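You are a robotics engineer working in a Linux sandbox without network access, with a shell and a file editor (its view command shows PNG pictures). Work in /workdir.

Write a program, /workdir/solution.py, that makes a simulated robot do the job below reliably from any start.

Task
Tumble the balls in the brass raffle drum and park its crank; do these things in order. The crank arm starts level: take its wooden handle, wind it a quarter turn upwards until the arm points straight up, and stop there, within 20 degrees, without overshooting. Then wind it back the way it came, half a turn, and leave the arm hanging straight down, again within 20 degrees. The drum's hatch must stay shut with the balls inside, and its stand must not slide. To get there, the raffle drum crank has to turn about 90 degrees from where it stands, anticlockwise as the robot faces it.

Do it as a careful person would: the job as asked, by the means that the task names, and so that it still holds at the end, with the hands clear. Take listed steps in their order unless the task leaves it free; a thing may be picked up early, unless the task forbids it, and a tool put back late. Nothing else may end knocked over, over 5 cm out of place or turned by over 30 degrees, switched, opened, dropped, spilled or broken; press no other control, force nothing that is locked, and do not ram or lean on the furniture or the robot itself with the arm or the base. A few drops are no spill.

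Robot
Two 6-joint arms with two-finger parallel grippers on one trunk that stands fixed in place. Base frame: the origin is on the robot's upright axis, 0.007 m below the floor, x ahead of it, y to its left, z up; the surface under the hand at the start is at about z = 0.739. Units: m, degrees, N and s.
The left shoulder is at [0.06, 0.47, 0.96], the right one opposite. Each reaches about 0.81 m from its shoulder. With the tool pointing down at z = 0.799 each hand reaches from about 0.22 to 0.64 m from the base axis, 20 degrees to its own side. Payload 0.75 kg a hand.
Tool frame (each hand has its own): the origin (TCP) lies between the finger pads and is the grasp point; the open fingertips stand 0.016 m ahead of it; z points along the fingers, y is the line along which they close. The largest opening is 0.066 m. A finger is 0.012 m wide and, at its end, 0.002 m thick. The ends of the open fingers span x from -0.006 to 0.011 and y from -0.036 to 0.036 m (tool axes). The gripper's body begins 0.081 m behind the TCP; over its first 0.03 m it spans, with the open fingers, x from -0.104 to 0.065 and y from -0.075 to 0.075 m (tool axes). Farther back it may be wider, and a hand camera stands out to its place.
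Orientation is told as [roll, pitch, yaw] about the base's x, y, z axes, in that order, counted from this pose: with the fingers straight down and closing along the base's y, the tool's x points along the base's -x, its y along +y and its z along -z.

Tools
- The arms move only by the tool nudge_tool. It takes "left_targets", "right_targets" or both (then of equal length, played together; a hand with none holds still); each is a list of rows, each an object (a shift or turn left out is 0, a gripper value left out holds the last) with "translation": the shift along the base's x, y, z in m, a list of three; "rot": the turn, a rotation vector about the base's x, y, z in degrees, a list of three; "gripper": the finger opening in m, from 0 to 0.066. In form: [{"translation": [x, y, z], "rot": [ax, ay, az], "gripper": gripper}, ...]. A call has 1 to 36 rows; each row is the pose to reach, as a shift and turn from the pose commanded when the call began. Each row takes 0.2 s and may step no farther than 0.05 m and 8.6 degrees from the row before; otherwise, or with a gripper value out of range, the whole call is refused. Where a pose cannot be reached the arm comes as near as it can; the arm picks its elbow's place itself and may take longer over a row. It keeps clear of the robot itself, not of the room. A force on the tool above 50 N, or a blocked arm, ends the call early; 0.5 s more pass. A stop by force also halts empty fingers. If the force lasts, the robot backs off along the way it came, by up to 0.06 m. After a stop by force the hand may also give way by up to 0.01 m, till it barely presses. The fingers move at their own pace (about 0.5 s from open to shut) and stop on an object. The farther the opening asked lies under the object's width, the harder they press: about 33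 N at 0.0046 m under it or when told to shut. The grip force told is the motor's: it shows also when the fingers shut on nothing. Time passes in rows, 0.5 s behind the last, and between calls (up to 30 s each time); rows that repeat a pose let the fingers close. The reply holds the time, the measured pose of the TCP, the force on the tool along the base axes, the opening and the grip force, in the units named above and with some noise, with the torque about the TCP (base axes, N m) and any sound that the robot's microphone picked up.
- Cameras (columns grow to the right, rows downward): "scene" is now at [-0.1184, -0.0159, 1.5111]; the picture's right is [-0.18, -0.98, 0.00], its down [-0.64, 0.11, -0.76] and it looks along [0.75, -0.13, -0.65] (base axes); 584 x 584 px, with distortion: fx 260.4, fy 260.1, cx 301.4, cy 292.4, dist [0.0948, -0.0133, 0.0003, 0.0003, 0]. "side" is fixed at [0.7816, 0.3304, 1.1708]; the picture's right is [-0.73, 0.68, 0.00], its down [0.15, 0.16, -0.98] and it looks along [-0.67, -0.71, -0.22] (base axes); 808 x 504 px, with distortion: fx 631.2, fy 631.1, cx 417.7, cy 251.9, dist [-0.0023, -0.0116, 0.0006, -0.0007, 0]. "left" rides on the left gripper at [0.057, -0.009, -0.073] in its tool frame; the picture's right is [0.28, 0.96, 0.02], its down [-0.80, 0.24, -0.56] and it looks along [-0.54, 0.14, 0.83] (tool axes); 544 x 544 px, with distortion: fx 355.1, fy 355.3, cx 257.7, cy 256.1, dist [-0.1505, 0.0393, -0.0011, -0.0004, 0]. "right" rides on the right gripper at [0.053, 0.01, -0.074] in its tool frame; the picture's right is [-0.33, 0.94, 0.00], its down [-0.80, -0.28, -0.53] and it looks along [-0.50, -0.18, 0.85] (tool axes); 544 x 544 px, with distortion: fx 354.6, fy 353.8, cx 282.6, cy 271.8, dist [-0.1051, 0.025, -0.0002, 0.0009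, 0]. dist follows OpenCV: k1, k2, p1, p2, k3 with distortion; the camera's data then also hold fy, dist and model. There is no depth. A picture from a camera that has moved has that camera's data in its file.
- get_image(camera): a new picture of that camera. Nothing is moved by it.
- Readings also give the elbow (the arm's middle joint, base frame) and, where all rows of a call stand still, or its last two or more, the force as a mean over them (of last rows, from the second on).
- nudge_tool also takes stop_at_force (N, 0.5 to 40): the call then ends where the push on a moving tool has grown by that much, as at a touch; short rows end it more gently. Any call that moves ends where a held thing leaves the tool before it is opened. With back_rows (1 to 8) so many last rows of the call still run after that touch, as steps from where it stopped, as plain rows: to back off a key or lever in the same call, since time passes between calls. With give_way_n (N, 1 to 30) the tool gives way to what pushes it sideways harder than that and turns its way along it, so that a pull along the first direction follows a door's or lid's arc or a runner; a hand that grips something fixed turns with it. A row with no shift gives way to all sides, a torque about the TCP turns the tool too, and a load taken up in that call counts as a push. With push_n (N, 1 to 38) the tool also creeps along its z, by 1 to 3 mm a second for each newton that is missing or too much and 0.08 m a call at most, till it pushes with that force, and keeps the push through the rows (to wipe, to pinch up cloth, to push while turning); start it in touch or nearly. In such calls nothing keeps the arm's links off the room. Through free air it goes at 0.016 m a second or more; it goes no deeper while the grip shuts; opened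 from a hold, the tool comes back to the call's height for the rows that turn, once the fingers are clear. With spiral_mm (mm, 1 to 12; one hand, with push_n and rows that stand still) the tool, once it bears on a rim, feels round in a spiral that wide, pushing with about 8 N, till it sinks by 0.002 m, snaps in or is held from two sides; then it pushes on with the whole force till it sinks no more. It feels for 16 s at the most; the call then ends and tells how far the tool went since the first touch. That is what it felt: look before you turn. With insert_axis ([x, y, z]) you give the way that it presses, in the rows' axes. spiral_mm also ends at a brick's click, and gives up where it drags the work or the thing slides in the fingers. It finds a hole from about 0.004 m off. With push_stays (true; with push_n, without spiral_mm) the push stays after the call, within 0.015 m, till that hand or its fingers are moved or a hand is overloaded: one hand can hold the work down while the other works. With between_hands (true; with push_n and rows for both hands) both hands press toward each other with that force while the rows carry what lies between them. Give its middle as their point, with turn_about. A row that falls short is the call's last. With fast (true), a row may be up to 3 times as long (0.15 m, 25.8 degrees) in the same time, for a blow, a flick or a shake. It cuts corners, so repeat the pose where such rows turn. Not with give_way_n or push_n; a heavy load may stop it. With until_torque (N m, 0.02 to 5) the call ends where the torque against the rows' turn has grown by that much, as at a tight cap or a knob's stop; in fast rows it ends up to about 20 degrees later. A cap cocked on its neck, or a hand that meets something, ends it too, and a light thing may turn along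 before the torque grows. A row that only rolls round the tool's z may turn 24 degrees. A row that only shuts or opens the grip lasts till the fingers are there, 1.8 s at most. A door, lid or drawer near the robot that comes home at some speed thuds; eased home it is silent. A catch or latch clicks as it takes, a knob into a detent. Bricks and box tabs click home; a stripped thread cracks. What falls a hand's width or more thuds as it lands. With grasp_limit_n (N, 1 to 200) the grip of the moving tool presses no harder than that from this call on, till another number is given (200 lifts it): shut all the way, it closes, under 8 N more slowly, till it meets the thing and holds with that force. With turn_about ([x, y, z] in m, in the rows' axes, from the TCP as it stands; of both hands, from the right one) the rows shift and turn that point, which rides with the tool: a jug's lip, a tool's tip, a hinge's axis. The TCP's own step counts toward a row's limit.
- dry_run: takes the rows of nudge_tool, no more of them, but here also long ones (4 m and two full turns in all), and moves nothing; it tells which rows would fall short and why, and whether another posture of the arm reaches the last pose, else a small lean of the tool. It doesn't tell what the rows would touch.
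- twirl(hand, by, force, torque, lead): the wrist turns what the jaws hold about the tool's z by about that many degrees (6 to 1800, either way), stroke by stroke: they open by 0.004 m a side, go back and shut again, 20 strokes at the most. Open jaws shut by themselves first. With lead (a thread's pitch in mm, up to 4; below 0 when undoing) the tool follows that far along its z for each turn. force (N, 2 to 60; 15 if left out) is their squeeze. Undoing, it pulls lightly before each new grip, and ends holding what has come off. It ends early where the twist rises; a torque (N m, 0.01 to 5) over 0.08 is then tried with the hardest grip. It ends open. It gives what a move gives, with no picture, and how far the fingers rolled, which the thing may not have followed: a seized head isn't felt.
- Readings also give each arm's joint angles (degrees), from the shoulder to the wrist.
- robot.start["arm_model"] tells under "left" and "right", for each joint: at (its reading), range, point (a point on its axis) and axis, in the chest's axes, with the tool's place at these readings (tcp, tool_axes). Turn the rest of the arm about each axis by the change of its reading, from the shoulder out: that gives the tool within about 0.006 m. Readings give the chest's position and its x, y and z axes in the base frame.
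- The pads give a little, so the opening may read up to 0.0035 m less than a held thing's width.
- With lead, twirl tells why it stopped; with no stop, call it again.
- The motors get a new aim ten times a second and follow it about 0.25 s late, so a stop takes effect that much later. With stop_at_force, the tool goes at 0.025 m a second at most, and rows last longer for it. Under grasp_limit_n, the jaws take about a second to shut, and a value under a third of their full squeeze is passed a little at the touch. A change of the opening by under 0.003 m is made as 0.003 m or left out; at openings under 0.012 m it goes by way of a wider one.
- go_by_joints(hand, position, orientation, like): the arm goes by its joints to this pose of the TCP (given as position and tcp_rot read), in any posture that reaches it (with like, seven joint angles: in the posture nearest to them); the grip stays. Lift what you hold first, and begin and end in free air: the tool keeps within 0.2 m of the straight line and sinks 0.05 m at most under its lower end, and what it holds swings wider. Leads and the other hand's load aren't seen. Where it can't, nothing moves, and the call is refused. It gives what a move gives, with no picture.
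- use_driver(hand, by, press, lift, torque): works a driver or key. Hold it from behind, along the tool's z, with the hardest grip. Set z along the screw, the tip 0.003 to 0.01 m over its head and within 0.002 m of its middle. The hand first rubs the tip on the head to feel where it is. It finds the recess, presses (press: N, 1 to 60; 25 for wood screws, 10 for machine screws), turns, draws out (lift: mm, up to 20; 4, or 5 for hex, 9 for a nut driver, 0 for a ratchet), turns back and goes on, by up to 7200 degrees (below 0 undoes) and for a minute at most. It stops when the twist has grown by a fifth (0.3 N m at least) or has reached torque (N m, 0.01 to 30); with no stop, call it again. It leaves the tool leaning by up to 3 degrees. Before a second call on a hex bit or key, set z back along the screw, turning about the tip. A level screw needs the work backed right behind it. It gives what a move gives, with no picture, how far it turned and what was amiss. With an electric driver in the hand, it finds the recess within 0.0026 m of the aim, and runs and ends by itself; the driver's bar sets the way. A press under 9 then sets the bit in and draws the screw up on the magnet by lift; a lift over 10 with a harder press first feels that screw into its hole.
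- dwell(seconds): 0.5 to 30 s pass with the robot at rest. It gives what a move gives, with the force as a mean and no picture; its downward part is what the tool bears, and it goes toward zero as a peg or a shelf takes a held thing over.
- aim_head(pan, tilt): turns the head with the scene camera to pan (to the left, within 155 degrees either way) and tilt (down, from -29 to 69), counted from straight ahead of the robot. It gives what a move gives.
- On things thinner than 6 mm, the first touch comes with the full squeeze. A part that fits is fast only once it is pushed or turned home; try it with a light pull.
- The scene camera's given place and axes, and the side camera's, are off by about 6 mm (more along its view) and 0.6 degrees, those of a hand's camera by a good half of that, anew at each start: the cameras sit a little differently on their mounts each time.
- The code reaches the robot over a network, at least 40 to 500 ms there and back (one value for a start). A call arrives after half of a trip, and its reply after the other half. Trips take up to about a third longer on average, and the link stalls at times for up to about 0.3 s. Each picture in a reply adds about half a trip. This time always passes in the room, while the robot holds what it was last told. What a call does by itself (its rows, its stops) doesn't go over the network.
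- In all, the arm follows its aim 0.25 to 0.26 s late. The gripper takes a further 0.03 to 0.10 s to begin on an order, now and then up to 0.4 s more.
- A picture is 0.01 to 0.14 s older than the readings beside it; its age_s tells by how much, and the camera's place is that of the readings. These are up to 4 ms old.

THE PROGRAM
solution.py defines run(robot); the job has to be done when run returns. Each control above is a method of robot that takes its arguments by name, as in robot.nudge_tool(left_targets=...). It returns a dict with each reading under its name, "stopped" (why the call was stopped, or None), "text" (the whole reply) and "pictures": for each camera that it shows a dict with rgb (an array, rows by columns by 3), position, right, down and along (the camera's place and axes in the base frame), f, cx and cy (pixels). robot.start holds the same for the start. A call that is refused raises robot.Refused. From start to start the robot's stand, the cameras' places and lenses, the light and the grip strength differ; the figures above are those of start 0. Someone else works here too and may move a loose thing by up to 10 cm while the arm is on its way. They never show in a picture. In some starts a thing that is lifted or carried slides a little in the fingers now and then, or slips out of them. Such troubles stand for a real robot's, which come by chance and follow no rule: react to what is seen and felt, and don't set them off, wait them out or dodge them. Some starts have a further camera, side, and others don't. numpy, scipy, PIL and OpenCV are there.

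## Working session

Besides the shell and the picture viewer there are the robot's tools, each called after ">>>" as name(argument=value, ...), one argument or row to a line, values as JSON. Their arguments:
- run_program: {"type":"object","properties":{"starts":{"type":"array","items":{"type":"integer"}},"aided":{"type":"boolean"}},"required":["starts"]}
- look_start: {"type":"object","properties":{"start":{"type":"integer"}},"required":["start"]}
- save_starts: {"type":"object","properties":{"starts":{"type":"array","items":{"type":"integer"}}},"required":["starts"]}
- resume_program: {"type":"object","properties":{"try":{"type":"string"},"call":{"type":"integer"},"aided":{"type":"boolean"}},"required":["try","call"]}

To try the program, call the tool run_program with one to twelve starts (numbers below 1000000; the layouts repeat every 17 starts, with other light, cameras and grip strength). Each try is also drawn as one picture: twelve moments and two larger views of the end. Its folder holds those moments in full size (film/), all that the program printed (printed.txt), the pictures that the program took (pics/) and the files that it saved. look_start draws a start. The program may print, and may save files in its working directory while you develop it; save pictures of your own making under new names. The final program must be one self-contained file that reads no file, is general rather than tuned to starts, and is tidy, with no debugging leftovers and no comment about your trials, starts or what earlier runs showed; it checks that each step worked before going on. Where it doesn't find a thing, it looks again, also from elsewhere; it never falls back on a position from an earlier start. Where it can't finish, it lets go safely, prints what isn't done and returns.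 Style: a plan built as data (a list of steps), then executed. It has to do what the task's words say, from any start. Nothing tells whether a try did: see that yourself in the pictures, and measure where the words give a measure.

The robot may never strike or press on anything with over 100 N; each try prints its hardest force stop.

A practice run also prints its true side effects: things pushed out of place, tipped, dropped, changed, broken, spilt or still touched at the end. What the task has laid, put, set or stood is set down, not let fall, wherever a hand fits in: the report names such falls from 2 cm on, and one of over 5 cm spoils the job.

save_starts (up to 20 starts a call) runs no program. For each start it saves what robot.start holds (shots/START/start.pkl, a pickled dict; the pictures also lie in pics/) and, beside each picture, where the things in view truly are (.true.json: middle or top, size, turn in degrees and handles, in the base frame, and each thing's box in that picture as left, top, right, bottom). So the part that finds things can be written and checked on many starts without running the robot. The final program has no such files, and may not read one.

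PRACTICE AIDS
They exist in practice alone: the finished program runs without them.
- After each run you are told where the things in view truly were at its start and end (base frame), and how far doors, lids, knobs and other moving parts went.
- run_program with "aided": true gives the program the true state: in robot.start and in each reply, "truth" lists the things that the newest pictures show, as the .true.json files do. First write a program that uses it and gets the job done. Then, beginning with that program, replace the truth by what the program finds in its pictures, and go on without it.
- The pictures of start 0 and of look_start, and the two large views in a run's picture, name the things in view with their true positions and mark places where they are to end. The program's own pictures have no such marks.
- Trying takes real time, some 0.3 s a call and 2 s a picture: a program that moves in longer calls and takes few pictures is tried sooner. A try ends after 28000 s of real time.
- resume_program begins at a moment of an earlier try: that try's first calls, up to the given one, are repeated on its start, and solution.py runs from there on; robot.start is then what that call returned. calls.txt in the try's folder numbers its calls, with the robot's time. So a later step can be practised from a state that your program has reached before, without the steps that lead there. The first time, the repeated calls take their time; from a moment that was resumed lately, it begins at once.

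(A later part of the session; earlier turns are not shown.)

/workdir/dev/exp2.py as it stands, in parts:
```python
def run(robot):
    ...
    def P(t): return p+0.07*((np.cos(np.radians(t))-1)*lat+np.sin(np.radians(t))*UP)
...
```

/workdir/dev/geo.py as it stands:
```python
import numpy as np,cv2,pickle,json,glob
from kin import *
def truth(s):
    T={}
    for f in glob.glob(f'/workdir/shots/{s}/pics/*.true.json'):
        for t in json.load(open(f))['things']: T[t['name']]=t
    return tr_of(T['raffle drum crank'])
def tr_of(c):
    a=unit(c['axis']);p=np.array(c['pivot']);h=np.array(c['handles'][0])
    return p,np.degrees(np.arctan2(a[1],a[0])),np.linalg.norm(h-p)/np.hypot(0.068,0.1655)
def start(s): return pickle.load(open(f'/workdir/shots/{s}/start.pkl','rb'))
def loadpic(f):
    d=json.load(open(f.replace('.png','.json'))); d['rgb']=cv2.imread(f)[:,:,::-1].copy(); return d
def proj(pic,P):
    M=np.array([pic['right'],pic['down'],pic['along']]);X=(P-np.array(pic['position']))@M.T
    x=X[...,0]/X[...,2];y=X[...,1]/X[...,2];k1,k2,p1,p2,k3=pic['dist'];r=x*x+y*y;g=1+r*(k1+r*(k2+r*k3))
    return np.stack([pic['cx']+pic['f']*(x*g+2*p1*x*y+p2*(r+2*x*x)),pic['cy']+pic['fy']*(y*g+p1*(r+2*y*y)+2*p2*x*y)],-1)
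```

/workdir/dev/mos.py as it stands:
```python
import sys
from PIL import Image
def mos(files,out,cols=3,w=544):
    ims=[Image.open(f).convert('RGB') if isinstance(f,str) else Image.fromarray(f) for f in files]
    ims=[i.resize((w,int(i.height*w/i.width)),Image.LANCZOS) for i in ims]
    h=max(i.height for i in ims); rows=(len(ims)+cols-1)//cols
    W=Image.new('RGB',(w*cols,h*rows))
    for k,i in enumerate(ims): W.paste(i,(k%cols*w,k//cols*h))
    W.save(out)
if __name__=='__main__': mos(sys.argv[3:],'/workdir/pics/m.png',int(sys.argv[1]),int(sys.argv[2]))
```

```bash
cd /workdir/dev; cat > p0_head.py <<'E'
"""Wind the raffle drum's crank up a quarter turn, then back down half a turn.

The drum is found by matching the edges of a solid model, first in the head
camera and then in the hand camera.  The hand holds the wooden handle lightly
and winds in short steps, measuring the crank against its stand after each.
"""
from dataclasses import dataclass, replace

import cv2
import numpy as np
from scipy.spatial.transform import Rotation

UP = np.array([0.0, 0.0, 1.0])
AXLE = np.array([1.0, 0.0, 0.0])
TOOL_DOWN = np.diag([-1.0, 1.0, -1.0])


class Failure(Exception):
    """A step of the plan could not be done."""


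def unit(vector):
    return np.asarray(vector, float) / np.linalg.norm(vector)


def turn(rotvec):
    """Rotation matrix of a rotation vector in degrees."""
    return Rotation.from_rotvec(rotvec, degrees=True).as_matrix()


def rotvec_of(matrix):
    return Rotation.from_matrix(matrix).as_rotvec(degrees=True)


E
cat > p1_model.py <<'E'
# ---------------------------------------------------------------- the drum
# Drum axes: x along the axle toward the crank, y to the right of one who faces
# the crank, z up; the origin is the middle of the axle.  Sizes are at scale 1.

AXLE_HEIGHT = 0.17
CRANK_RADIUS = 0.068
HANDLE_RADIUS = 0.011
HANDLE_ROOT, HANDLE_END = 0.137, 0.192


def polygon(corners, radius, centre=(0.0, 0.0), first=0.0):
    angles = np.radians(first) + np.arange(corners) * 2 * np.pi / corners
    return np.c_[np.cos(angles), np.sin(angles)] * radius + centre


def hidden_by(solid, eye, points):
    """Which points a convex solid (normals @ p <= offsets) hides from the eye."""
    normals, offsets = solid
    rate = (points - eye) @ normals.T
    rate[np.abs(rate) < 1e-9] = 1e-9
    crossing = (offsets - normals @ eye) / rate
    enter = np.where(rate < 0, crossing, 0.0).max(axis=1)
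    leave = np.where(rate > 0, crossing, 1.0).min(axis=1)
    return np.maximum(enter, 0.0) < np.minimum(leave, 1.0)


def sample_edges(edges, spacing):
    """Evenly spread points on straight edges, and the edge's direction at each."""
    points, tangents = [], []
    for start, end in edges:
        count = max(1, round(np.linalg.norm(end - start) / spacing))
        points.append(start + np.outer((np.arange(count) + 0.5) / count, end - start))
        tangents.append(np.tile(unit(end - start), (count, 1)))
    return np.vstack(points), np.vstack(tangents)


class Prism:
    """A part of the drum: an anticlockwise convex outline drawn out along the axle."""

    def __init__(self, outline, back, front, turns=False, smooth=False, spacing=0.007):
        outline = np.array(outline, float)
        rear, face = (np.c_[np.full(len(outline), x), outline] for x in (back, front))
        edges = [pair for ring in (rear, face) for pair in zip(ring, np.roll(ring, -1, 0))]
        if not smooth:
            edges += zip(rear, face)
        self.turns = turns
        self.points, self.tangents = sample_edges(edges, spacing)
        sides = np.cross(np.roll(face, -1, 0) - face, AXLE)
        sides /= np.linalg.norm(sides, axis=1, keepdims=True)
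        offsets = np.r_[(sides * face).sum(axis=1), front, -back]
        self.solid = np.vstack([sides, AXLE, -AXLE]), offsets - 0.0002


UPRIGHT = [(-0.07, -0.153), (0.07, -0.153), (0.012, 0.01), (-0.012, 0.01)]
PARTS = [
    Prism([(-0.11, -AXLE_HEIGHT), (0.11, -AXLE_HEIGHT), (0.11, -0.153), (-0.11, -0.153)],
          -0.17, 0.17, spacing=0.014),
    Prism(UPRIGHT, 0.121, 0.128),
    Prism(UPRIGHT, -0.128, -0.121, spacing=0.014),
    Prism(polygon(6, 0.103, first=30), -0.115, 0.115, turns=True),
    Prism([(-0.008, -0.007), (0.076, -0.007), (0.076, 0.007), (-0.008, 0.007)],
          0.131, HANDLE_ROOT, turns=True),
    Prism(polygon(28, HANDLE_RADIUS, (CRANK_RADIUS, 0.0)), HANDLE_ROOT, HANDLE_END,
          turns=True, smooth=True),
]


@dataclass(frozen=True)
class Drum:
    """Where the drum stands, how big it is, and the crank's angle above level."""
    centre: np.ndarray
    axes: np.ndarray
    scale: float
    angle: float = 0.0

    def place(self, points, turns=False):
        """Base-frame places of model points; those marked turn with the crank."""
        points = np.asarray(points, float)
        turned = points @ turn(AXLE * self.angle).T
        points = np.where(np.asarray(turns)[..., None], turned, points)
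        return self.centre + self.scale * points @ self.axes.T

    def changed(self, by):
        """Shifted (3), turned about the hub (3), scaled (1) and wound (1)."""
        axes, scale = turn(by[3:6]) @ self.axes, self.scale + by[6]
        hub = self.place(AXLE * HANDLE_ROOT) + by[:3]
        return Drum(hub - scale * HANDLE_ROOT * axes[:, 0], axes, scale, self.angle + by[7])

    def edges(self, eye):
        """Model points, directions and turning marks of the edges seen from the eye."""
        fixed_eye = self.axes.T @ (eye - self.centre) / self.scale
        wound = turn(AXLE * self.angle)
        turning_eye = wound.T @ fixed_eye
        away = turning_eye[1:] - (CRANK_RADIUS, 0.0)
        spread = np.arccos(min(1.0, HANDLE_RADIUS / np.linalg.norm(away)))
        rims = [polygon(1, HANDLE_RADIUS, (CRANK_RADIUS, 0.0),
                        np.degrees(np.arctan2(away[1], away[0]) + side))[0]
                for side in (-spread, spread)]
        flanks = [(np.r_[HANDLE_ROOT, rim], np.r_[HANDLE_END, rim]) for rim in rims]
        groups = [(part.points, part.tangents, part.turns) for part in PARTS]
        groups.append((*sample_edges(flanks, 0.005), True))
        points = np.vstack([group[0] for group in groups])
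        tangents = np.vstack([group[1] for group in groups])
        turns = np.concatenate([np.full(len(group[0]), group[2]) for group in groups])
        fixed = np.where(turns[:, None], points @ wound.T, points)
        seen = np.ones(len(points), bool)
        for part in PARTS:
            view = (turning_eye, fixed @ wound) if part.turns else (fixed_eye, fixed)
            seen &= ~hidden_by(part.solid, *view)
        return points[seen], tangents[seen], turns[seen]


E
cat > p2_vision.py <<'E'
# ---------------------------------------------------------------- seeing

def finger_solids(position, axes, opening):
    """Generous convex hulls of a hand's two fingers, in the base frame."""
    solids = []
    for side in (-1.0, 1.0):
        normals = np.array([[0, -side, 0], [0, side, 0.33], [1, 0, 0.3], [-1, 0, 0.3],
                            [0, 0, 1], [0, 0, -1]]) @ axes.T
        offsets = [0.003 - opening / 2, 0.012 + opening / 2, 0.014, 0.014, 0.019, 0.07]
        solids.append((normals, offsets + normals @ position))
    return solids


class View:
    """One picture with its camera model and its edge directions."""

    def __init__(self, picture, occluders=()):
        self.eye = np.array(picture["position"], float)
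        self.axes = np.array([picture[key] for key in ("right", "down", "along")], float)
        self.focal = np.array([picture["f"], picture.get("fy", picture["f"])])
        self.middle = np.array([picture["cx"], picture["cy"]])
        self.dist = picture.get("dist", np.zeros(5))
        self.occluders = occluders
        tones = np.log(np.asarray(picture["rgb"], np.float32) + 25.0)
        tones = cv2.GaussianBlur(tones, (0, 0), 0.8)
        self.size = np.array(tones.shape[1::-1])
        gx, gy = (cv2.Scharr(tones, cv2.CV_32F, *d) / 32 for d in ((1, 0), (0, 1)))
        xx, yy, xy = (gx * gx).sum(2), (gy * gy).sum(2), (gx * gy).sum(2)
        self.tensor = np.dstack([xx - yy, 2 * xy, xx + yy])
        floor = 0.0003 + 0.5 * cv2.GaussianBlur(xx + yy, (0, 0), 4)
        self.field = self.tensor[..., :2] / (xx + yy + floor)[..., None]

    def project(self, points):
        local = (points - self.eye) @ self.axes.T
        x, y = np.clip(local[..., :2] / np.maximum(local[..., 2:], 1e-3), -2, 2).T
        k1, k2, p1, p2, k3 = self.dist
        r = x * x + y * y
        gain = 1 + r * (k1 + r * (k2 + r * k3))
        bent = np.stack([x * gain + 2 * p1 * x * y + p2 * (r + 2 * x * x),
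                         y * gain + p1 * (r + 2 * y * y) + 2 * p2 * x * y], axis=-1)
        return bent * self.focal + self.middle

    def outline(self, drum):
        """The drum's visible edges: model points, turning marks, pixels and normals."""
        points, tangents, turns = drum.edges(self.eye)
        places = drum.place(points, turns)
        pixels = self.project(places)
        along = self.project(drum.place(points + 0.001 * tangents, turns)) - pixels
        normals = along[:, ::-1] * (1, -1) / (np.linalg.norm(along, axis=1)[:, None] + 1e-9)
        seen = ((pixels > 3) & (pixels < self.size - 4)).all(axis=1)
        for solid in self.occluders:
            seen &= ~hidden_by(solid, self.eye, places)
        return points[seen], turns[seen], pixels[seen], normals[seen]

    @staticmethod
    def doubled(normals):
        """Directions at twice their angle, so that an edge's two sides count alike."""
        return np.c_[normals[:, 0] ** 2 - normals[:, 1] ** 2, 2 * normals[:, 0] * normals[:, 1]]

    @staticmethod
    def across(image, pixels, normals, offsets):
        """Image values on short lines across the edges."""
        spots = pixels[:, None] + normals[:, None] * offsets[:, None]
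        return cv2.remap(image, spots.astype(np.float32), None, cv2.INTER_LINEAR)

    def score(self, drum):
        """How well the picture's edges bear out this drum, from 0 (chance) to 1."""
        _, _, pixels, normals = self.outline(drum)
        if len(pixels) < 40:
            return 0.0
        field = self.across(self.field, pixels, normals, np.array([-1.0, 0.0, 1.0]))
        return float((field * self.doubled(normals)[:, None]).sum(2).max(axis=1).mean())

    def coarse_field(self, cell):
        field = cv2.GaussianBlur(self.field, (0, 0), 0.6 * cell)
        return np.ascontiguousarray(field[::cell, ::cell])

    def best_shifts(self, drum, field, cell, reach, count=1):
        """The shifts in the picture, up to reach pixels, that suit the outline best."""
        _, _, pixels, normals = self.outline(drum)
        if len(pixels) < 40:
            return []
        cells = np.rint(pixels / cell).astype(int)
        low, margin = cells.min(axis=0), int(np.ceil(reach / cell))
        span = cells.max(axis=0) - low + 1
        template = np.zeros((span[1], span[0], 2), np.float32)
        np.add.at(template, tuple((cells - low).T[::-1]), self.doubled(normals))
        window = cv2.warpAffine(field, np.c_[np.eye(2), margin - low],
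                                tuple(int(n) for n in span + 2 * margin),
                                flags=cv2.INTER_NEAREST)
        match = cv2.matchTemplate(window, template, cv2.TM_CCORR) / np.sqrt(len(pixels))
        peaks = np.argwhere(match >= cv2.dilate(match, np.ones((5, 5))))
        peaks = sorted(peaks, key=lambda peak: -match[tuple(peak)])[:count]
        return [(match[tuple(peak)], (peak[::-1] - margin) * cell) for peak in peaks]

    def slid(self, drum, shift, ways):
        """The drum moved along two directions so that its picture moves by the shift."""
        hub = drum.place(AXLE * HANDLE_ROOT / 2)
        rates = (self.project(hub + 0.01 * ways) - self.project(hub)) / 0.01
        amounts = np.linalg.lstsq(rates.T, shift, rcond=None)[0]
        return replace(drum, centre=drum.centre + amounts @ ways)

    def refine(self, drum, spread, reaches):
        """Pull the outline onto the nearest edges; spread is how far each value may stray."""
        spread = np.asarray(spread, float)
        change = np.zeros(8)
        for reach in reaches:
            points, turns, pixels, normals = self.outline(drum.changed(change * spread))
            if len(pixels) < 40:
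                break
            offsets = np.arange(-2 * reach, 2 * reach + 0.1, 0.5)
            doubled = self.doubled(normals)[:, None]
            tensor = self.across(self.tensor, pixels, normals, offsets)
            power = (tensor[..., :2] * doubled).sum(2) + tensor[..., 2]
            merit = (self.across(self.field, pixels, normals, offsets) * doubled).sum(2)
            peak = (power >= np.roll(power, 1, 1)) & (power >= np.roll(power, -1, 1))
            peak[:, [0, -1]] = False
            peak &= power > 1.7 * tensor[..., 2]
            merit = np.where(peak, merit, 0.0) * np.exp(-0.5 * (offsets / reach) ** 2)
            gaps, trust = offsets[merit.argmax(axis=1)], merit.max(axis=1)
            moved = [self.project(drum.changed((change + step) * spread).place(points, turns))
                     for step in 0.01 * np.eye(8)]
            rates = np.array([((m - pixels) * normals).sum(axis=1) / 0.01 for m in moved]).T
            step = np.zeros(8)
            for width in (reach, 0.6 * reach, 0.4 * reach, 0.4 * reach):
                weights = trust / (1 + ((gaps - rates @ step) / width) ** 2) / reach
                step = np.linalg.solve((rates.T * weights) @ rates + np.eye(8),
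                                       (rates.T * weights) @ gaps - change)
            change += step
        return drum.changed(change * spread)


TABLE_HEIGHT = 0.765


def search_table(view):
    """The best match for a drum standing anywhere before the robot: (score, drum)."""
    field, level = view.coarse_field(2), np.eye(3)[:2]

    def slide(x, y, yaw, scale, reach):
        centre = np.array([x, y, scale * (TABLE_HEIGHT + AXLE_HEIGHT)])
        drum = Drum(centre, turn(UP * yaw), scale)
        reach *= view.focal[0] / max(0.3, (centre - view.eye) @ view.axes[2])
        return [(match, yaw, view.slid(drum, shift, level))
                for match, shift in view.best_shifts(drum, field, 2, reach)]

    rough = [found for x in np.arange(0.4, 0.9, 0.14) for y in np.arange(-0.42, 0.6, 0.14)
             for yaw in range(55, 190, 9) for scale in (0.94, 1.0, 1.06)
             for found in slide(x, y, yaw, scale, 0.08)]
    results = []
    for _, yaw, drum in sorted(rough, key=lambda found: -found[0])[:12]:
        near = [found for turned in (-4, 0, 4) for grown in (-0.02, 0, 0.02)
                for found in slide(*drum.centre[:2], yaw + turned, drum.scale + grown, 0.03)]
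        if near:
            drum = max(near, key=lambda found: found[0])[2]
            drum = view.refine(drum, [0.02, 0.02, 0.01, 0.6, 0.6, 5, 0.01, 1], (3, 2, 2, 1.5))
            results.append((view.score(drum), drum))
    return max(results, key=lambda result: result[0], default=(0.0, None))


E
cat > util.py <<'E'
import numpy as np,cv2,pickle,json,glob,os,time,sys
for _f in sorted(glob.glob('/workdir/dev/p[0-9]_*.py')): exec(compile(open(_f).read(),_f,'exec'))
from geo import truth,start,loadpic,tr_of
from mos import mos
np.set_printoptions(suppress=True,linewidth=200)
def yaw_of(d): return np.degrees(np.arctan2(d.axes[1,0],d.axes[0,0]))
def overlay(pic,view,d,crop=None,k=1):
    im=pic['rgb'];px=view.outline(d)[2];o=np.zeros(2)
    if crop:
        c=view.project(d.centre-[0,0,.03]);o=c-crop;im=cv2.warpAffine(im,np.array([[k,0,-k*o[0]],[0,k,-k*o[1]]]),(2*crop*k,2*crop*k),flags=cv2.INTER_CUBIC)
    else: im=cv2.warpAffine(im,np.array([[k,0,0],[0,k,0.]]),(im.shape[1]*k,im.shape[0]*k),flags=cv2.INTER_CUBIC)
    for p in (px-o)*k: cv2.circle(im,tuple((p*16).astype(int)),16,(0,255,0),-1,cv2.LINE_AA,4)
    return im
E
cat > t_scene.py <<'E'
from util import *
from multiprocessing import Pool
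cv2.setNumThreads(1)
def f(s):
    pic=start(s)['pictures']['scene'];t=time.time();v=View(pic);sc,d=search_table(v);p,yaw,k=truth(s)
    print(s,'%.2f'%sc,((d.centre-p)*1000).round(),'yaw %.1f scale %.3f'%(yaw_of(d)-yaw,d.scale-k),'z/s %.3f'%(p[2]/k),'%.1fs'%(time.time()-t),flush=True)
    return overlay(pic,v,d,70,2)
with Pool(2) as P: o=P.map(f,range(34),1)
mos(o[:18],'../pics/m.png',6,280)
E
OMP_NUM_THREADS=1 python3 t_scene.py
```

```text
1 0.54 [ 25. -16. -10.] yaw 0.4 scale -0.018 z/s 0.932 3.3s
0 0.65 [16. -8. -8.] yaw -0.3 scale -0.008 z/s 0.935 3.6s
2 0.56 [ 8. 12.  1.] yaw -1.1 scale 0.001 z/s 0.935 3.6s
3 0.65 [ -1. -11.  -1.] yaw -0.3 scale -0.008 z/s 0.929 3.7s
4 0.53 [17. -2. -7.] yaw 0.3 scale -0.018 z/s 0.929 3.8s
5 0.66 [-9. 11. -0.] yaw 0.3 scale -0.014 z/s 0.929 3.5s
7 0.56 [15. -3. 11.] yaw 0.7 scale 0.002 z/s 0.933 3.5s
6 0.66 [24.  5. -1.] yaw -0.2 scale 0.002 z/s 0.942 3.6s
8 0.57 [11. -6. -1.] yaw 2.0 scale -0.010 z/s 0.926 3.4s
9 0.60 [ -5. -11.   4.] yaw -0.5 scale -0.003 z/s 0.934 3.6s
11 0.62 [ 4. -6.  9.] yaw -1.5 scale -0.008 z/s 0.924 3.3s
10 0.51 [15.  3. -4.] yaw -0.0 scale -0.000 z/s 0.943 3.6s
13 0.65 [  9. -12.  -2.] yaw -0.5 scale -0.011 z/s 0.931 3.2s
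12 0.63 [-1.  1. -4.] yaw -0.0 scale -0.017 z/s 0.923 3.5s
14 0.57 [-10.  12.   4.] yaw 0.1 scale -0.005 z/s 0.925 3.2s
15 0.52 [ 14. -12. -22.] yaw 0.9 scale -0.017 z/s 0.943 3.5s
16 0.48 [-35.   3.  13.] yaw -4.4 scale 0.005 z/s 0.922 3.2s
17 0.64 [ 12.   7. -10.] yaw 0.4 scale -0.010 z/s 0.935 3.7s
18 0.65 [-2.  9. -2.] yaw -0.2 scale -0.005 z/s 0.932 3.3s
19 0.59 [22.  3. -3.] yaw -0.0 scale -0.002 z/s 0.935 3.6s
20 0.56 [-5.  5. -3.] yaw 0.3 scale -0.010 z/s 0.929 3.4s
21 0.58 [9. 2. 7.] yaw -0.3 scale 0.006 z/s 0.929 3.4s
22 0.63 [ 6. -5. 10.] yaw -0.2 scale -0.003 z/s 0.929 3.5s
23 0.66 [12.  7. -2.] yaw -0.1 scale -0.000 z/s 0.942 3.6s
24 0.56 [  6.   0. -11.] yaw -0.8 scale -0.011 z/s 0.933 3.6s
25 0.58 [-15.   5.  -1.] yaw -0.1 scale -0.009 z/s 0.926 3.5s
26 0.61 [ -5. -11.  -4.] yaw -0.3 scale -0.006 z/s 0.934 3.5s
27 0.47 [ 15.   5. -10.] yaw 2.1 scale -0.003 z/s 0.943 3.3s
28 0.60 [-0.  4.  5.] yaw 1.1 scale -0.007 z/s 0.924 3.2s
29 0.61 [-16.  14.  -7.] yaw -0.3 scale -0.012 z/s 0.923 3.4s
30 0.70 [-3. 11.  6.] yaw 0.2 scale -0.010 z/s 0.931 3.6s
31 0.55 [6. 2. 3.] yaw 0.9 scale -0.007 z/s 0.925 3.3s
32 0.48 [10. -9.  6.] yaw -0.4 scale 0.015 z/s 0.943 3.5s
33 0.60 [-19.   2.  -6.] yaw 1.3 scale -0.015 z/s 0.922 3.4s
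```

View /workdir/pics/m.png

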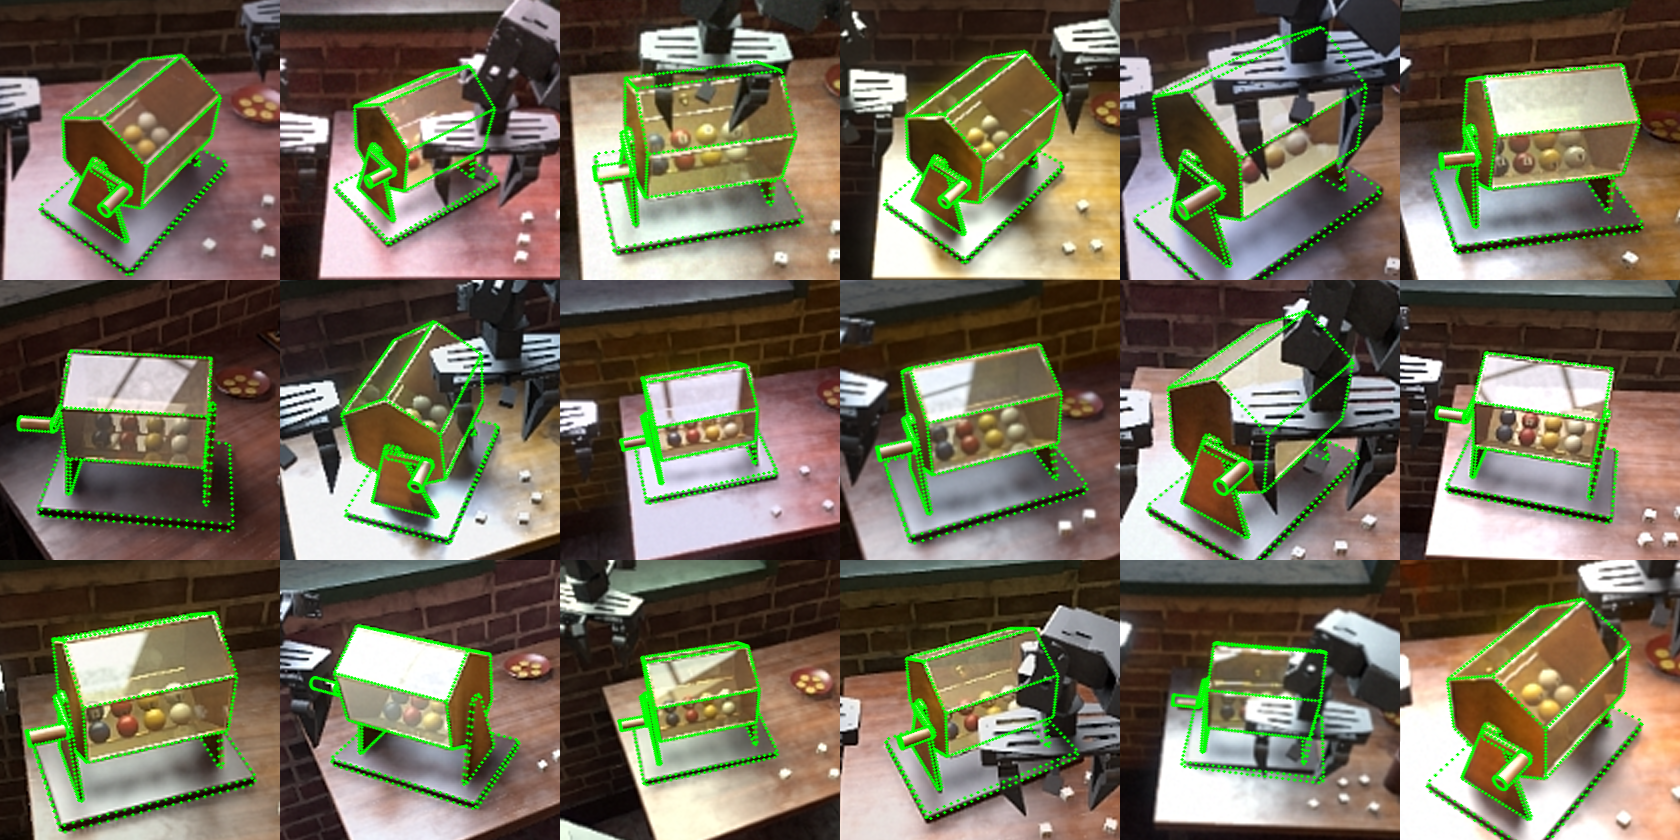

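```bash
cd /workdir/dev; cat >> p2_vision.py <<'E'
def track(view, guess, reach, angles=(0.0,), angle_spread=2.0):
    """The best match in a hand picture within reach pixels of a guess: (score, drum)."""
    field = view.coarse_field(4)
    spread = [0.02, 0.02, 0.02, 3, 3, 3, 1e-6, angle_spread]
    sight = guess.place(AXLE * HANDLE_ROOT) - view.eye
    depths, rolls = ((-0.07, 0, 0.07), (-4, 0, 4)) if reach > 50 else ((0,), (0,))
    rough = []
    for depth in depths:
        for roll in rolls:
            for angle in angles:
                drum = guess.changed(np.r_[depth * sight, roll * unit(sight), 0, angle])
                rough += [(match, view.slid(drum, shift, view.axes[:2]))
                          for match, shift in view.best_shifts(drum, field, 4, reach, 2)]
    starts = [guess] + [drum for _, drum in sorted(rough, key=lambda found: -found[0])[:6]]
    fits = [view.refine(drum, spread, (10, 7, 5, 3, 2, 1.5)) for drum in starts]
    return max(((view.score(drum), drum) for drum in fits), key=lambda result: result[0])


E
cat > p3_arm.py <<'E'
# ---------------------------------------------------------------- the arms

class Arm:
    """One arm's kinematics and its moves, with the joints' friction made up for."""

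    def __init__(self, robot, side):
        model = robot.start["arm_model"][side]
        chest = np.array(robot.start["chest position"])
        self.robot, self.side = robot, side
        self.moving = [i for i, (low, high) in enumerate(model["range"]) if high > low]
        self.home, self.limits, points, axes = (
            np.array(model[key], float)[self.moving] for key in ("at", "range", "point", "axis"))
        self.home_points = points + chest
        self.home_axes = axes / np.linalg.norm(axes, axis=1, keepdims=True)
        self.home_pose = (np.array(model["tcp"]) + chest,
                          Rotation.from_matrix(np.array(model["tool_axes"]).T).as_matrix())
        self.read(robot.start)
        self.aim = self.position, self.axes
        # Command less reading of each joint, when its angle falls and when it rises.
        self.lag = np.array([[-0.2, -2.0, -0.8, -0.2, -0.2, -0.2], [0.2, -0.2, 0.1, 0.2, 0.2, 0.2]])

    def read(self, reply):
        self.position = np.array(reply[f"{self.side}_position"])
        angles = reply[f"{self.side}_tcp_rot"]
        self.axes = Rotation.from_euler("xyz", angles, degrees=True).as_matrix() @ TOOL_DOWN
        self.joints = np.array(reply[f"{self.side}_joint angles"])[self.moving]
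        self.opening = reply[f"{self.side}_width"]
        self.stopped = reply["stopped"]
        if self.stopped:
            self.aim = self.position, self.axes

    def chain(self, joints):
        """The tool's place and axes, and each joint's point and axis."""
        axes, origin, points, spins = np.eye(3), np.zeros(3), [], []
        turns = turn(self.home_axes * (joints - self.home)[:, None])
        for point, spin, turned in zip(self.home_points, self.home_axes, turns):
            points.append(axes @ point + origin)
            spins.append(axes @ spin)
            origin, axes = origin + axes @ (point - turned @ point), axes @ turned
        return (axes @ self.home_pose[0] + origin, axes @ self.home_pose[1],
                np.array(points), np.array(spins))

    def solve(self, position, axes, near):
        """Joint angles near the given ones that reach a pose, and the miss in metres."""
        joints = np.array(near, float)
        for _ in range(30):
            at, turned, points, spins = self.chain(joints)
            error = np.r_[position - at, 0.2 * np.radians(rotvec_of(axes @ turned.T))]
            if np.linalg.norm(error) < 2e-5:
                break
            rates = np.vstack([np.cross(spins, at - points).T, 0.2 * spins.T])
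            step = np.degrees(np.linalg.solve(rates.T @ rates + 1e-5 * np.eye(6), rates.T @ error))
            joints += step * min(1.0, 25 / np.abs(step).max())
        return joints, np.linalg.norm(error)

    def swing(self, joints):
        """Go to a posture by the joints."""
        position, axes = self.chain(joints)[:2]
        like = np.zeros(7)
        like[self.moving] = joints
        angles = Rotation.from_matrix(axes @ TOOL_DOWN).as_euler("xyz", degrees=True)
        reply = self.robot.go_by_joints(hand=self.side, position=position.tolist(),
                                        orientation=angles.tolist(), like=like.tolist())
        self.aim = position, axes
        self.read(reply)

    def send(self, poses, row=None, **options):
        rows = [{"translation": (position - self.aim[0]).tolist(),
                 "rot": rotvec_of(axes @ self.aim[1].T).tolist(), **(row or {})}
                for position, axes in poses]
        reply = self.robot.nudge_tool(**{f"{self.side}_targets": rows}, **options)
        self.aim = poses[-1]
        self.read(reply)

    def grip(self, opening, **options):
        self.send([self.aim] * 2, {"gripper": opening}, **options)

    def follow(self, places, axes, learn=0.6):
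        """Pass through places, one a row, and learn each joint's lag from the outcome."""
        before = joints = self.joints
        lag = self.solve(*self.aim, joints)[0] - joints
        rising, poses = np.zeros(6, int), []
        for place in places:
            last, joints = joints, self.solve(place, axes, joints)[0]
            rising = (joints > last).astype(int)
            share = np.minimum(1.0, np.abs(joints - last) / 0.15)
            lag = lag + share * (self.lag[rising, range(6)] - lag)
            poses.append(self.chain(joints + lag)[:2])
        self.send(poses)
        moved = (self.joints - before) * (2 * rising - 1) > 0.25
        if not self.stopped:
            miss = joints + lag - self.joints - self.lag[rising, range(6)]
            self.lag[rising, range(6)] += learn * moved * np.clip(miss, -1, 1)

    def glide(self, position, axes, pace=0.015):
        """Go straight to a pose that is turned much like the present one."""
        count = int(np.clip(np.ceil(np.linalg.norm(position - self.position) / pace), 1, 36))
        self.follow(np.linspace(self.position, position, count + 1)[1:], axes)

    def shift(self, position):
        """Go straight to a place roughly, without turning."""
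        count = int(np.clip(np.ceil(np.linalg.norm(position - self.aim[0]) / 0.03), 1, 36))
        places = np.linspace(self.aim[0], position, count + 1)[1:]
        self.send([(place, self.aim[1]) for place in places])


E
cat > p4_hold.py <<'E'
# ---------------------------------------------------------------- the hold

TOP, BOTTOM = 90.0, -90.0
HOLD_DEPTH = 0.008          # the handle crosses the fingers this far behind the TCP
TIP_GAP = 0.012             # the fingertips keep this far from the crank arm
STANDOFF = 0.14
HAND_BOX = np.array([(x, y, z) for x in (-0.104, 0.065) for y in (-0.075, 0.075)
                     for z in (-0.081, -0.111)])
HAND_BRACKET = np.array([(-0.115, y, -0.09) for y in (-0.035, 0.0, 0.035)])
PLATFORM_FRONT, PLATFORM_TOP = 0.2, 0.835


@dataclass(frozen=True)
class Hold:
    """The hand's attitude on the handle; it stays the same while the crank turns.

    The hand slants away from the axle's direction toward a bearing in the crank's
    plane, and the fingers close at right angles to both.  It comes in from the
    same bearing at the slant called way_in.
    """
    bearing: float
    slant: float
    way_in: float

    def toward(self, slant):
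        return turn(AXLE * self.bearing) @ turn(UP * slant) @ AXLE

    def axes(self, drum):
        ahead, closing = -self.toward(self.slant), turn(AXLE * self.bearing) @ UP
        return drum.axes @ np.c_[np.cross(closing, ahead), closing, ahead]

    def position(self, drum, angle, rolled=0.0, standoff=0.0):
        """The TCP's place with the handle rolled so far toward the palm."""
        slant = np.radians(self.slant)
        out = TIP_GAP + 0.016 * np.cos(slant) + 0.006 * np.sin(slant)
        root = turn(AXLE * angle) @ (HANDLE_ROOT, CRANK_RADIUS, 0.0) * drum.scale
        inward = (HOLD_DEPTH * np.sin(slant) + rolled) * self.toward(90)
        return drum.centre + drum.axes @ (
            root + out * AXLE - inward + standoff * self.toward(self.way_in))

    def rolling(self, drum, start, end):
        """How far the handle rolls toward the palm while it is wound between two angles.

        The handle is fast on its arm, so it turns between the pads.  Where it moves
        nearly along them only friction takes it along, and it rolls back against
        the motion.  The hand has to allow for that, or it drags the stand.
        """
        way = np.sign(end - start)
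        angles = start + (np.arange(30) + 0.5) / 30 * (end - start) - self.bearing
        past_dead_centre = (way * angles - 45) % 180 - 45
        share = np.interp(past_dead_centre, (-40, -15, 55, 80), (0, 1, 1, 0))
        per_step = np.radians(end - start) / 30 * HANDLE_RADIUS * drum.scale
        return float((share * np.sign(np.sin(np.radians(angles))) * per_step).sum())

    def first_roll(self, drum, stops):
        """Where to take the handle so that its rolling stays about the pads' middle."""
        course = [drum.angle, *stops]
        angles = np.concatenate([np.linspace(a, b, 10) for a, b in zip(course, course[1:])])
        rolled = np.cumsum([0.0] + [self.rolling(drum, a, b) for a, b in zip(angles, angles[1:])])
        return -(rolled.min() + rolled.max()) / 2


def shortfall(value, wanted, least):
    """A cost that is 0 down to the wanted value and grows to 10 at the least one."""
    return 10 * max(0.0, (wanted - np.min(value)) / (wanted - least)) ** 2


def choose_hold(arm, drum):
    """The handiest hold for the whole arc, and the posture from which to go in."""
    shoulder = arm.home_points[1]
    table = drum.centre[2] - AXLE_HEIGHT * drum.scale
    course = [(drum.angle, STANDOFF), (drum.angle, 0), (45, 0), (TOP, 0), (0, 0), (-45, 0),
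              (BOTTOM, 0), (BOTTOM, STANDOFF / 2)]
    options = []
    for hold in (Hold(bearing, slant, share * slant) for bearing in range(5, 150, 10)
                 for slant in range(30, 71, 5) for share in (0.4, 1.0)):
        axes = hold.axes(drum)
        places = np.array([hold.position(drum, angle, 0, off) for angle, off in course])
        wrists = places - 0.2 * axes[:, 2]
        stretch = np.linalg.norm(wrists - shoulder, axis=1)
        bracket = (places[:, None] + HAND_BRACKET @ axes.T - drum.centre) @ drum.axes / drum.scale
        drum_gap = np.maximum(bracket[..., 0] - HANDLE_ROOT,
                              np.linalg.norm(bracket[..., 1:], axis=2) - 0.105)
        platform_gap = np.maximum(wrists[:, 0] - PLATFORM_FRONT, wrists[:, 2] - PLATFORM_TOP)
        cost = (((hold.bearing - 30) / 50) ** 2 + ((hold.slant - 43) / 15) ** 2
                + 0.5 * hold.way_in / hold.slant
                + shortfall(-stretch, -0.56, -0.595) + shortfall(stretch, 0.3, 0.2)
                + shortfall(places[:, 2].min() + HAND_BOX @ axes[2] - table, 0.035, 0.015)
                + shortfall(drum_gap, 0.025, 0.005) + shortfall(platform_gap, 0.1, 0.05))
        options.append((cost, hold, axes, places))

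    best = (25.0, None, None)
    for cost, hold, axes, places in sorted(options, key=lambda option: option[0]):
        if cost > best[0]:
            break
        for postures in posture_runs(arm, places, axes):
            room = np.minimum(postures - arm.limits[:, 0], arm.limits[:, 1] - postures)
            wrist_bend = postures[:, 4] * np.sign(postures[0, 4])
            total = (cost + shortfall(room, 18, 5) + shortfall(wrist_bend, 28, 10)
                     + np.abs(postures[0] - arm.joints)[3:].sum() / 600)
            if total < best[0]:
                best = (total, hold, postures[0])
    if best[1] is None:
        raise Failure("the crank's arc is out of the arm's reach")
    return best[1:]


def posture_runs(arm, places, axes):
    """The joint angles along the places, once for each way of bending the wrist."""
    postures, joints = [], arm.home
    for place in places:
        joints, miss = arm.solve(place, axes, joints)
        if miss > 0.001:
            return []
        postures.append(joints)
    plain = np.array(postures)
    flipped = plain * (1, 1, 1, 1, -1, 1) + (0, 0, 0, 180, 0, 180)
    return [run - 360 * np.round(run.mean(axis=0) / 360) for run in (plain, flipped)]


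E
cat > t_plan.py <<'E'
from util import *
class Rb: pass
rng=np.random.default_rng(0)
for s in range(17):
    r=Rb();r.start=start(s);arm=Arm(r,'left');p,yaw,k=truth(s);d=Drum(p,turn(UP*yaw),k);t=time.time()
    arm.joints=arm.solve(np.array([.28,.47,1.17]),TOOL_DOWN,arm.joints)[0]
    h,q=choose_hold(arm,d);Q=[q]
    for a in (0,45,90,0,-45,-90): Q.append(arm.solve(h.position(d,a),h.axes(d),Q[-1])[0])
    Q=np.array(Q)
    tr=np.array([arm.chain(x)[0] for x in np.linspace(arm.joints,q,20)])
    print(s,h.bearing,h.slant,h.way_in,Q.min(0).round().astype(int),Q.max(0).round().astype(int),'roll %.3f'%h.first_roll(d,[90,-90]),'dist %.2f'%np.linalg.norm(tr-h.position(d,0),axis=1).min(),'u %.2f'%((tr-p)@d.axes[:,0]/k).min(),'%.1fs'%(time.time()-t))
E
OMP_NUM_THREADS=1 python3 t_plan.py
```

```text
0 55 40 16.0 [ 67  28  59 -78  36  35] [ 83  53  95 -59  49  66] roll 0.001 dist 0.14 u 0.30 0.1s
1 25 40 16.0 [  50   16   80 -121   31   35] [ 65  46 118 -95  49  66] roll 0.003 dist 0.14 u 0.30 0.1s
2 95 40 16.0 [  35   15   79   55   29 -105] [ 47  47 118  80  40 -73] roll 0.004 dist 0.14 u 0.31 0.2s
3 65 40 16.0 [ 60  26  66 -80  26  39] [ 75  53 102 -55  37  77] roll 0.000 dist 0.14 u 0.31 0.1s
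4 25 40 16.0 [  57    7   90 -117   37   33] [ 77  35 122 -91  56  66] roll 0.003 dist 0.14 u 0.29 0.2s
5 75 40 16.0 [  -9   -8   85   44   27 -114] [  8  26 122  73  44 -81] roll 0.001 dist 0.14 u 0.29 0.2s
6 35 40 16.0 [ -26    5   94 -102  -67  -13] [ -3  29 119 -80 -48  21] roll 0.003 dist 0.14 u 0.29 0.2s
7 65 40 16.0 [ 62  29  55 -70  39  44] [ 79  53  89 -54  53  70] roll 0.000 dist 0.14 u 0.29 0.1s
8 45 40 16.0 [  17   25   71 -103  -37   -9] [ 32  57 113 -61 -23  38] roll 0.002 dist 0.14 u 0.31 0.2s
9 55 35 14.0 [ -26  -15  101 -114  -50   12] [ -2  20 134 -74 -29  57] roll 0.001 dist 0.14 u 0.29 0.1s
10 35 35 14.0 [ 55  25  60 -95  42  26] [ 72  50  96 -74  56  55] roll 0.003 dist 0.14 u 0.30 0.1s
11 5 50 20.0 [  6  27  60 -74 -54 -54] [ 22  56 105 -43 -30 -17] roll 0.002 dist 0.14 u 0.29 0.1s
12 45 30 12.0 [  29   19   50 -124  -31    4] [ 41  56 107 -68 -19  69] roll 0.002 dist 0.14 u 0.30 0.3s
13 5 60 60.0 [-47  32  61 -91 -84 -36] [-25  56  94 -80 -64 -11] roll 0.002 dist 0.13 u -0.00 0.1s
14 95 40 16.0 [ -47    2  120   52   50 -139] [ -19   28  136   79   70 -110] roll 0.005 dist 0.14 u 0.26 0.1s
15 85 35 14.0 [  20   19   57   49   29 -110] [ 31  54 106  77  43 -71] roll 0.003 dist 0.14 u 0.31 0.3s
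16 35 40 16.0 [ 10  27  68 -95 -42 -20] [ 25  58 111 -57 -27  21] roll 0.002 dist 0.14 u 0.31 0.2s
```

```bash
cd /workdir/dev; cat > p5_job.py <<'E'
# ---------------------------------------------------------------- the job

OPEN = 0.066
GRIP_FORCE = 3.0
STEP = 10.0
SCENE_SCORE, HAND_SCORE = 0.42, 0.35


class Job:
    def __init__(self, robot):
        self.robot = robot
        self.arm, self.other = Arm(robot, "left"), Arm(robot, "right")
        self.drum = self.seen = self.hold = self.attitude = None

    def clear_view(self):
        for arm in (self.other, self.arm):
            arm.shift(np.r_[0.28, arm.home_points[1][1], max(1.18, arm.position[2])])

    def find_drum(self):
        picture = self.robot.get_image(camera="scene")["pictures"]["scene"]
        score, drum = search_table(View(picture))
        if score < SCENE_SCORE:
            raise Failure("the drum was not found")
        yaw = np.degrees(np.arctan2(drum.axes[1, 0], drum.axes[0, 0]))
        self.drum = self.seen = replace(drum, axes=turn(UP * yaw))

    def look(self, reach, **options):
        arm = self.arm
        picture = self.robot.get_image(camera=arm.side)["pictures"][arm.side]
        view = View(picture, finger_solids(arm.position, arm.axes, arm.opening))
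        score, seen = track(view, self.seen, reach, **options)
        if score < HAND_SCORE:
            raise Failure("the hand camera lost sight of the drum")
        self.seen = seen
        centre = arm.position + self.drum.axes @ seen.axes.T @ (seen.centre - arm.position)
        self.drum = replace(seen, centre=centre, axes=self.drum.axes)

    def take_handle(self):
        arm = self.arm
        self.hold, posture = choose_hold(arm, self.drum)
        hold = self.hold
        rolled = hold.first_roll(self.drum, [TOP, BOTTOM])
        arm.swing(posture)
        self.look(110)
        for standoff in (0.08, 0.04, 0.0, 0.0, 0.0):
            arm.glide(hold.position(self.drum, self.drum.angle, rolled, standoff), hold.axes(self.seen))
            self.look(30)
            if np.linalg.norm(hold.position(self.drum, self.drum.angle, rolled) - arm.position) < 0.002:
                break
        self.attitude = hold.axes(self.seen)
        arm.grip(0.0, grasp_limit_n=GRIP_FORCE)
        self.look(30)

    def wind(self, goal):
        arm, hold = self.arm, self.hold
        for _ in range(30):
            drum = self.drum
            if abs(goal - drum.angle) < 3:
                return
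            step = np.clip(goal - drum.angle, -STEP, STEP)
            here = hold.position(drum, drum.angle)
            outward = drum.axes[:, 0] * (drum.axes[:, 0] @ (here - arm.position))
            places = [arm.position - here + 0.5 * share * outward
                      + hold.position(drum, drum.angle + share * step, hold.rolling(drum, drum.angle, drum.angle + share * step))
                      for share in (0.33, 0.67, 1.0)]
            arm.follow(places, self.attitude, learn=0.0)
            self.look(30, angles=(0, step / 2, step), angle_spread=8)
            if arm.opening < 0.015:
                raise Failure("the handle slipped out")

    def let_go(self):
        self.arm.grip(OPEN, grasp_limit_n=200)
        self.look(30)
        self.arm.glide(self.hold.position(self.drum, self.drum.angle, 0, 0.09), self.attitude)
        self.look(30)


def run(robot):
    job = Job(robot)
    job.clear_view()
    job.find_drum()
    job.take_handle()
    job.wind(TOP)
    job.wind(BOTTOM)
    job.let_go()
E
cat > hook.py <<'E'


_run=run; _track=track
def run(robot):
    import pickle,traceback
    LOG=[]; last={}
    class W:
        start=robot.start; Refused=robot.Refused
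        def __getattr__(s,n):
            def f(**k):
                r=getattr(robot,n)(**k)
                LOG.append(dict(kind=n,args=k,reply=r))
                return r
            return f
    def track(view,guess,*a,**k):
        o=_track(view,guess,*a,**k)
        LOG.append(dict(kind='track',guess=vars(guess),a=a,k=k,score=o[0],fit=vars(o[1])))
        return o
    globals()['track']=track
    _f=Arm.follow
    def follow(s,places,axes,*a,**k):
        _f(s,places,axes,*a,**k); LOG.append(dict(kind='follow',want=places[-1],axes=axes,got=s.position,lag=s.lag.copy(),aim=s.aim))
    Arm.follow=follow
    _c=choose_hold
    def ch(arm,drum,*a,**k):
        o=_c(arm,drum,*a,**k); LOG.append(dict(kind='hold',hold=vars(o[0]),drum=vars(drum)));return o
    globals()['choose_hold']=ch
    try: _run(W())
    except Exception: traceback.print_exc(limit=-2)
    pickle.dump((robot.start,LOG),open('log.pkl','wb'))
E
cat > an.py <<'E'
from util import *
def load(d): return pickle.load(open(d+'/log.pkl','rb'))
def frames(d):
    st,L=load(d);r=st;hold=None;fo=None
    for e in L:
        if e['kind']=='hold': hold=Hold(**e['hold'])
        if e['kind']=='follow': fo=e
        if 'reply' in e and 'left_position' in e['reply']: r=e['reply']
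        if e['kind']=='get_image': im=e['reply']
        if e['kind']=='track':
            c=[t for t in im.get('truth',[]) if 'crank' in t['name']]
            R=Rotation.from_euler('xyz',r['left_tcp_rot'],degrees=True).as_matrix()@TOOL_DOWN
            yield dict(e,pic=list(im['pictures'].values())[0],r=r,p=np.array(r['left_position']),R=R,c=c[0] if c else None,hold=hold,fo=fo);fo=None
def view_of(f): return View(f['pic'],finger_solids(f['p'],f['R'],f['r']['left_width']))
if __name__=='__main__':
    F=list(frames(sys.argv[1]));print(F[0]['hold']);p0=None;o=[]
    I=lambda v:'%-15s'%str(np.round(np.asarray(v)*1000).astype(int))
    for i,f in enumerate(F):
        d=Drum(**f['fit']);h=f['hold'];B=d.axes@turn(AXLE*h.bearing)
        s='%2d t%3d sc%.2f a%5.1f'%(i,f['r']['t'],f['score'],d.angle)
        if f['c']:
            p,yaw,k=tr_of(f['c']);hub=p+turn(UP*yaw)[:,0]*0
            if p0 is None: p0,y0=hub,yaw
            s+=' T%5.1f slide%s%4.1f rot%-13s'%((f['c']['now']+90)%360-180,I((hub-p0)[:2])[:9],yaw-y0,rotvec_of(d.axes@turn(-UP*yaw)).round().astype(int))
        s+=' udn'+I((h.position(d,d.angle)-f['p'])@B)+'w%.1f'%(f['r']['left_width']*1000)
        if f['fo']: s+=' miss'+I((f['fo']['got']-f['fo']['want'])@d.axes)
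        print(s,f['r']['stopped'] or '')
    idx=[int(x) for x in sys.argv[2:]] or np.unique(np.linspace(0,len(F)-1,8).astype(int))
    mos([overlay(F[i]['pic'],view_of(F[i]),Drum(**F[i]['fit'])) for i in idx],'/workdir/pics/m.png',4,440)
E
cat p?_*.py hook.py > ../solution.py
```

```text
(no output)
```

>>> run_program(
  starts=[4],
  aided=true,
)

```text
start 4: the program ran to its end; ended at 133 s after 135 calls; force stops 0; side effects: none; picture: runs/006_start4/film.png
truly, at the start (base frame, m): raffle drum crank middle [0.565, -0.106, 0.991], turned to 89.8 degrees (shut 0.0, open 360.0); raffle ball middle [0.537, -0.042, 0.91], turned 125.0 degrees; raffle ball middle [0.566, -0.084, 0.91], turned 125.0 degrees; raffle ball middle [0.593, -0.065, 0.929], turned 125.0 degrees; raffle ball middle [0.595, -0.126, 0.91], turned 125.0 degrees; die middle [0.418, -0.287, 0.82], turned -114.0 degrees; raffle ball middle [0.622, -0.108, 0.929], turned 125.0 degrees; raffle drum hatch middle [0.659, -0.051, 0.99], turned to 0.0 degrees (shut 0.0, open 115.0); raffle ball middle [0.624, -0.169, 0.91], turned 125.0 degrees; raffle ball middle [0.651, -0.15, 0.929], turned 125.0 degrees
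truly, at the end (base frame, m): raffle drum crank middle [0.566, -0.106, 0.997], turned to 117.2 degrees (shut 0.0, open 360.0); raffle ball middle [0.535, -0.105, 0.919], turned 124.0 degrees; raffle ball middle [0.566, -0.084, 0.921], turned 124.0 degrees; raffle ball middle [0.564, -0.148, 0.919], turned 124.0 degrees; raffle ball middle [0.595, -0.126, 0.921], turned 124.0 degrees; raffle drum hatch middle [0.649, -0.057, 0.946], turned to 0.0 degrees (shut 0.0, open 115.0); raffle drum middle [0.58, -0.105, 0.906], turned 125.0 degrees; raffle ball middle [0.593, -0.19, 0.919], turned 124.0 degrees; raffle ball middle [0.624, -0.168, 0.921], turned 123.0 degrees; die middle [0.425, -0.48, 0.82], turned 150.0 degrees; die middle [0.418, -0.367, 0.82], turned 167.0 degrees; die middle [0.458, -0.412, 0.82], turned 167.0 degrees; dice cup middle [0.516, -0.557, 0.859], turned 112.0 degrees; die middle [0.418, -0.287, 0.82], turned -114.0 degrees; die middle [0.506, -0.383, 0.82], turned 154.0 degrees
truly, parts that move: raffle drum crank turns from 0 (shut) to 360 (open) degrees: 89.8 at the start, 89.8 to 176.9 on the way, 117.2 at the end; raffle drum hatch turns from 0 (shut) to 115 (open) degrees: 0 at the start, 0 to 0.1 on the way, 0 at the end
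```

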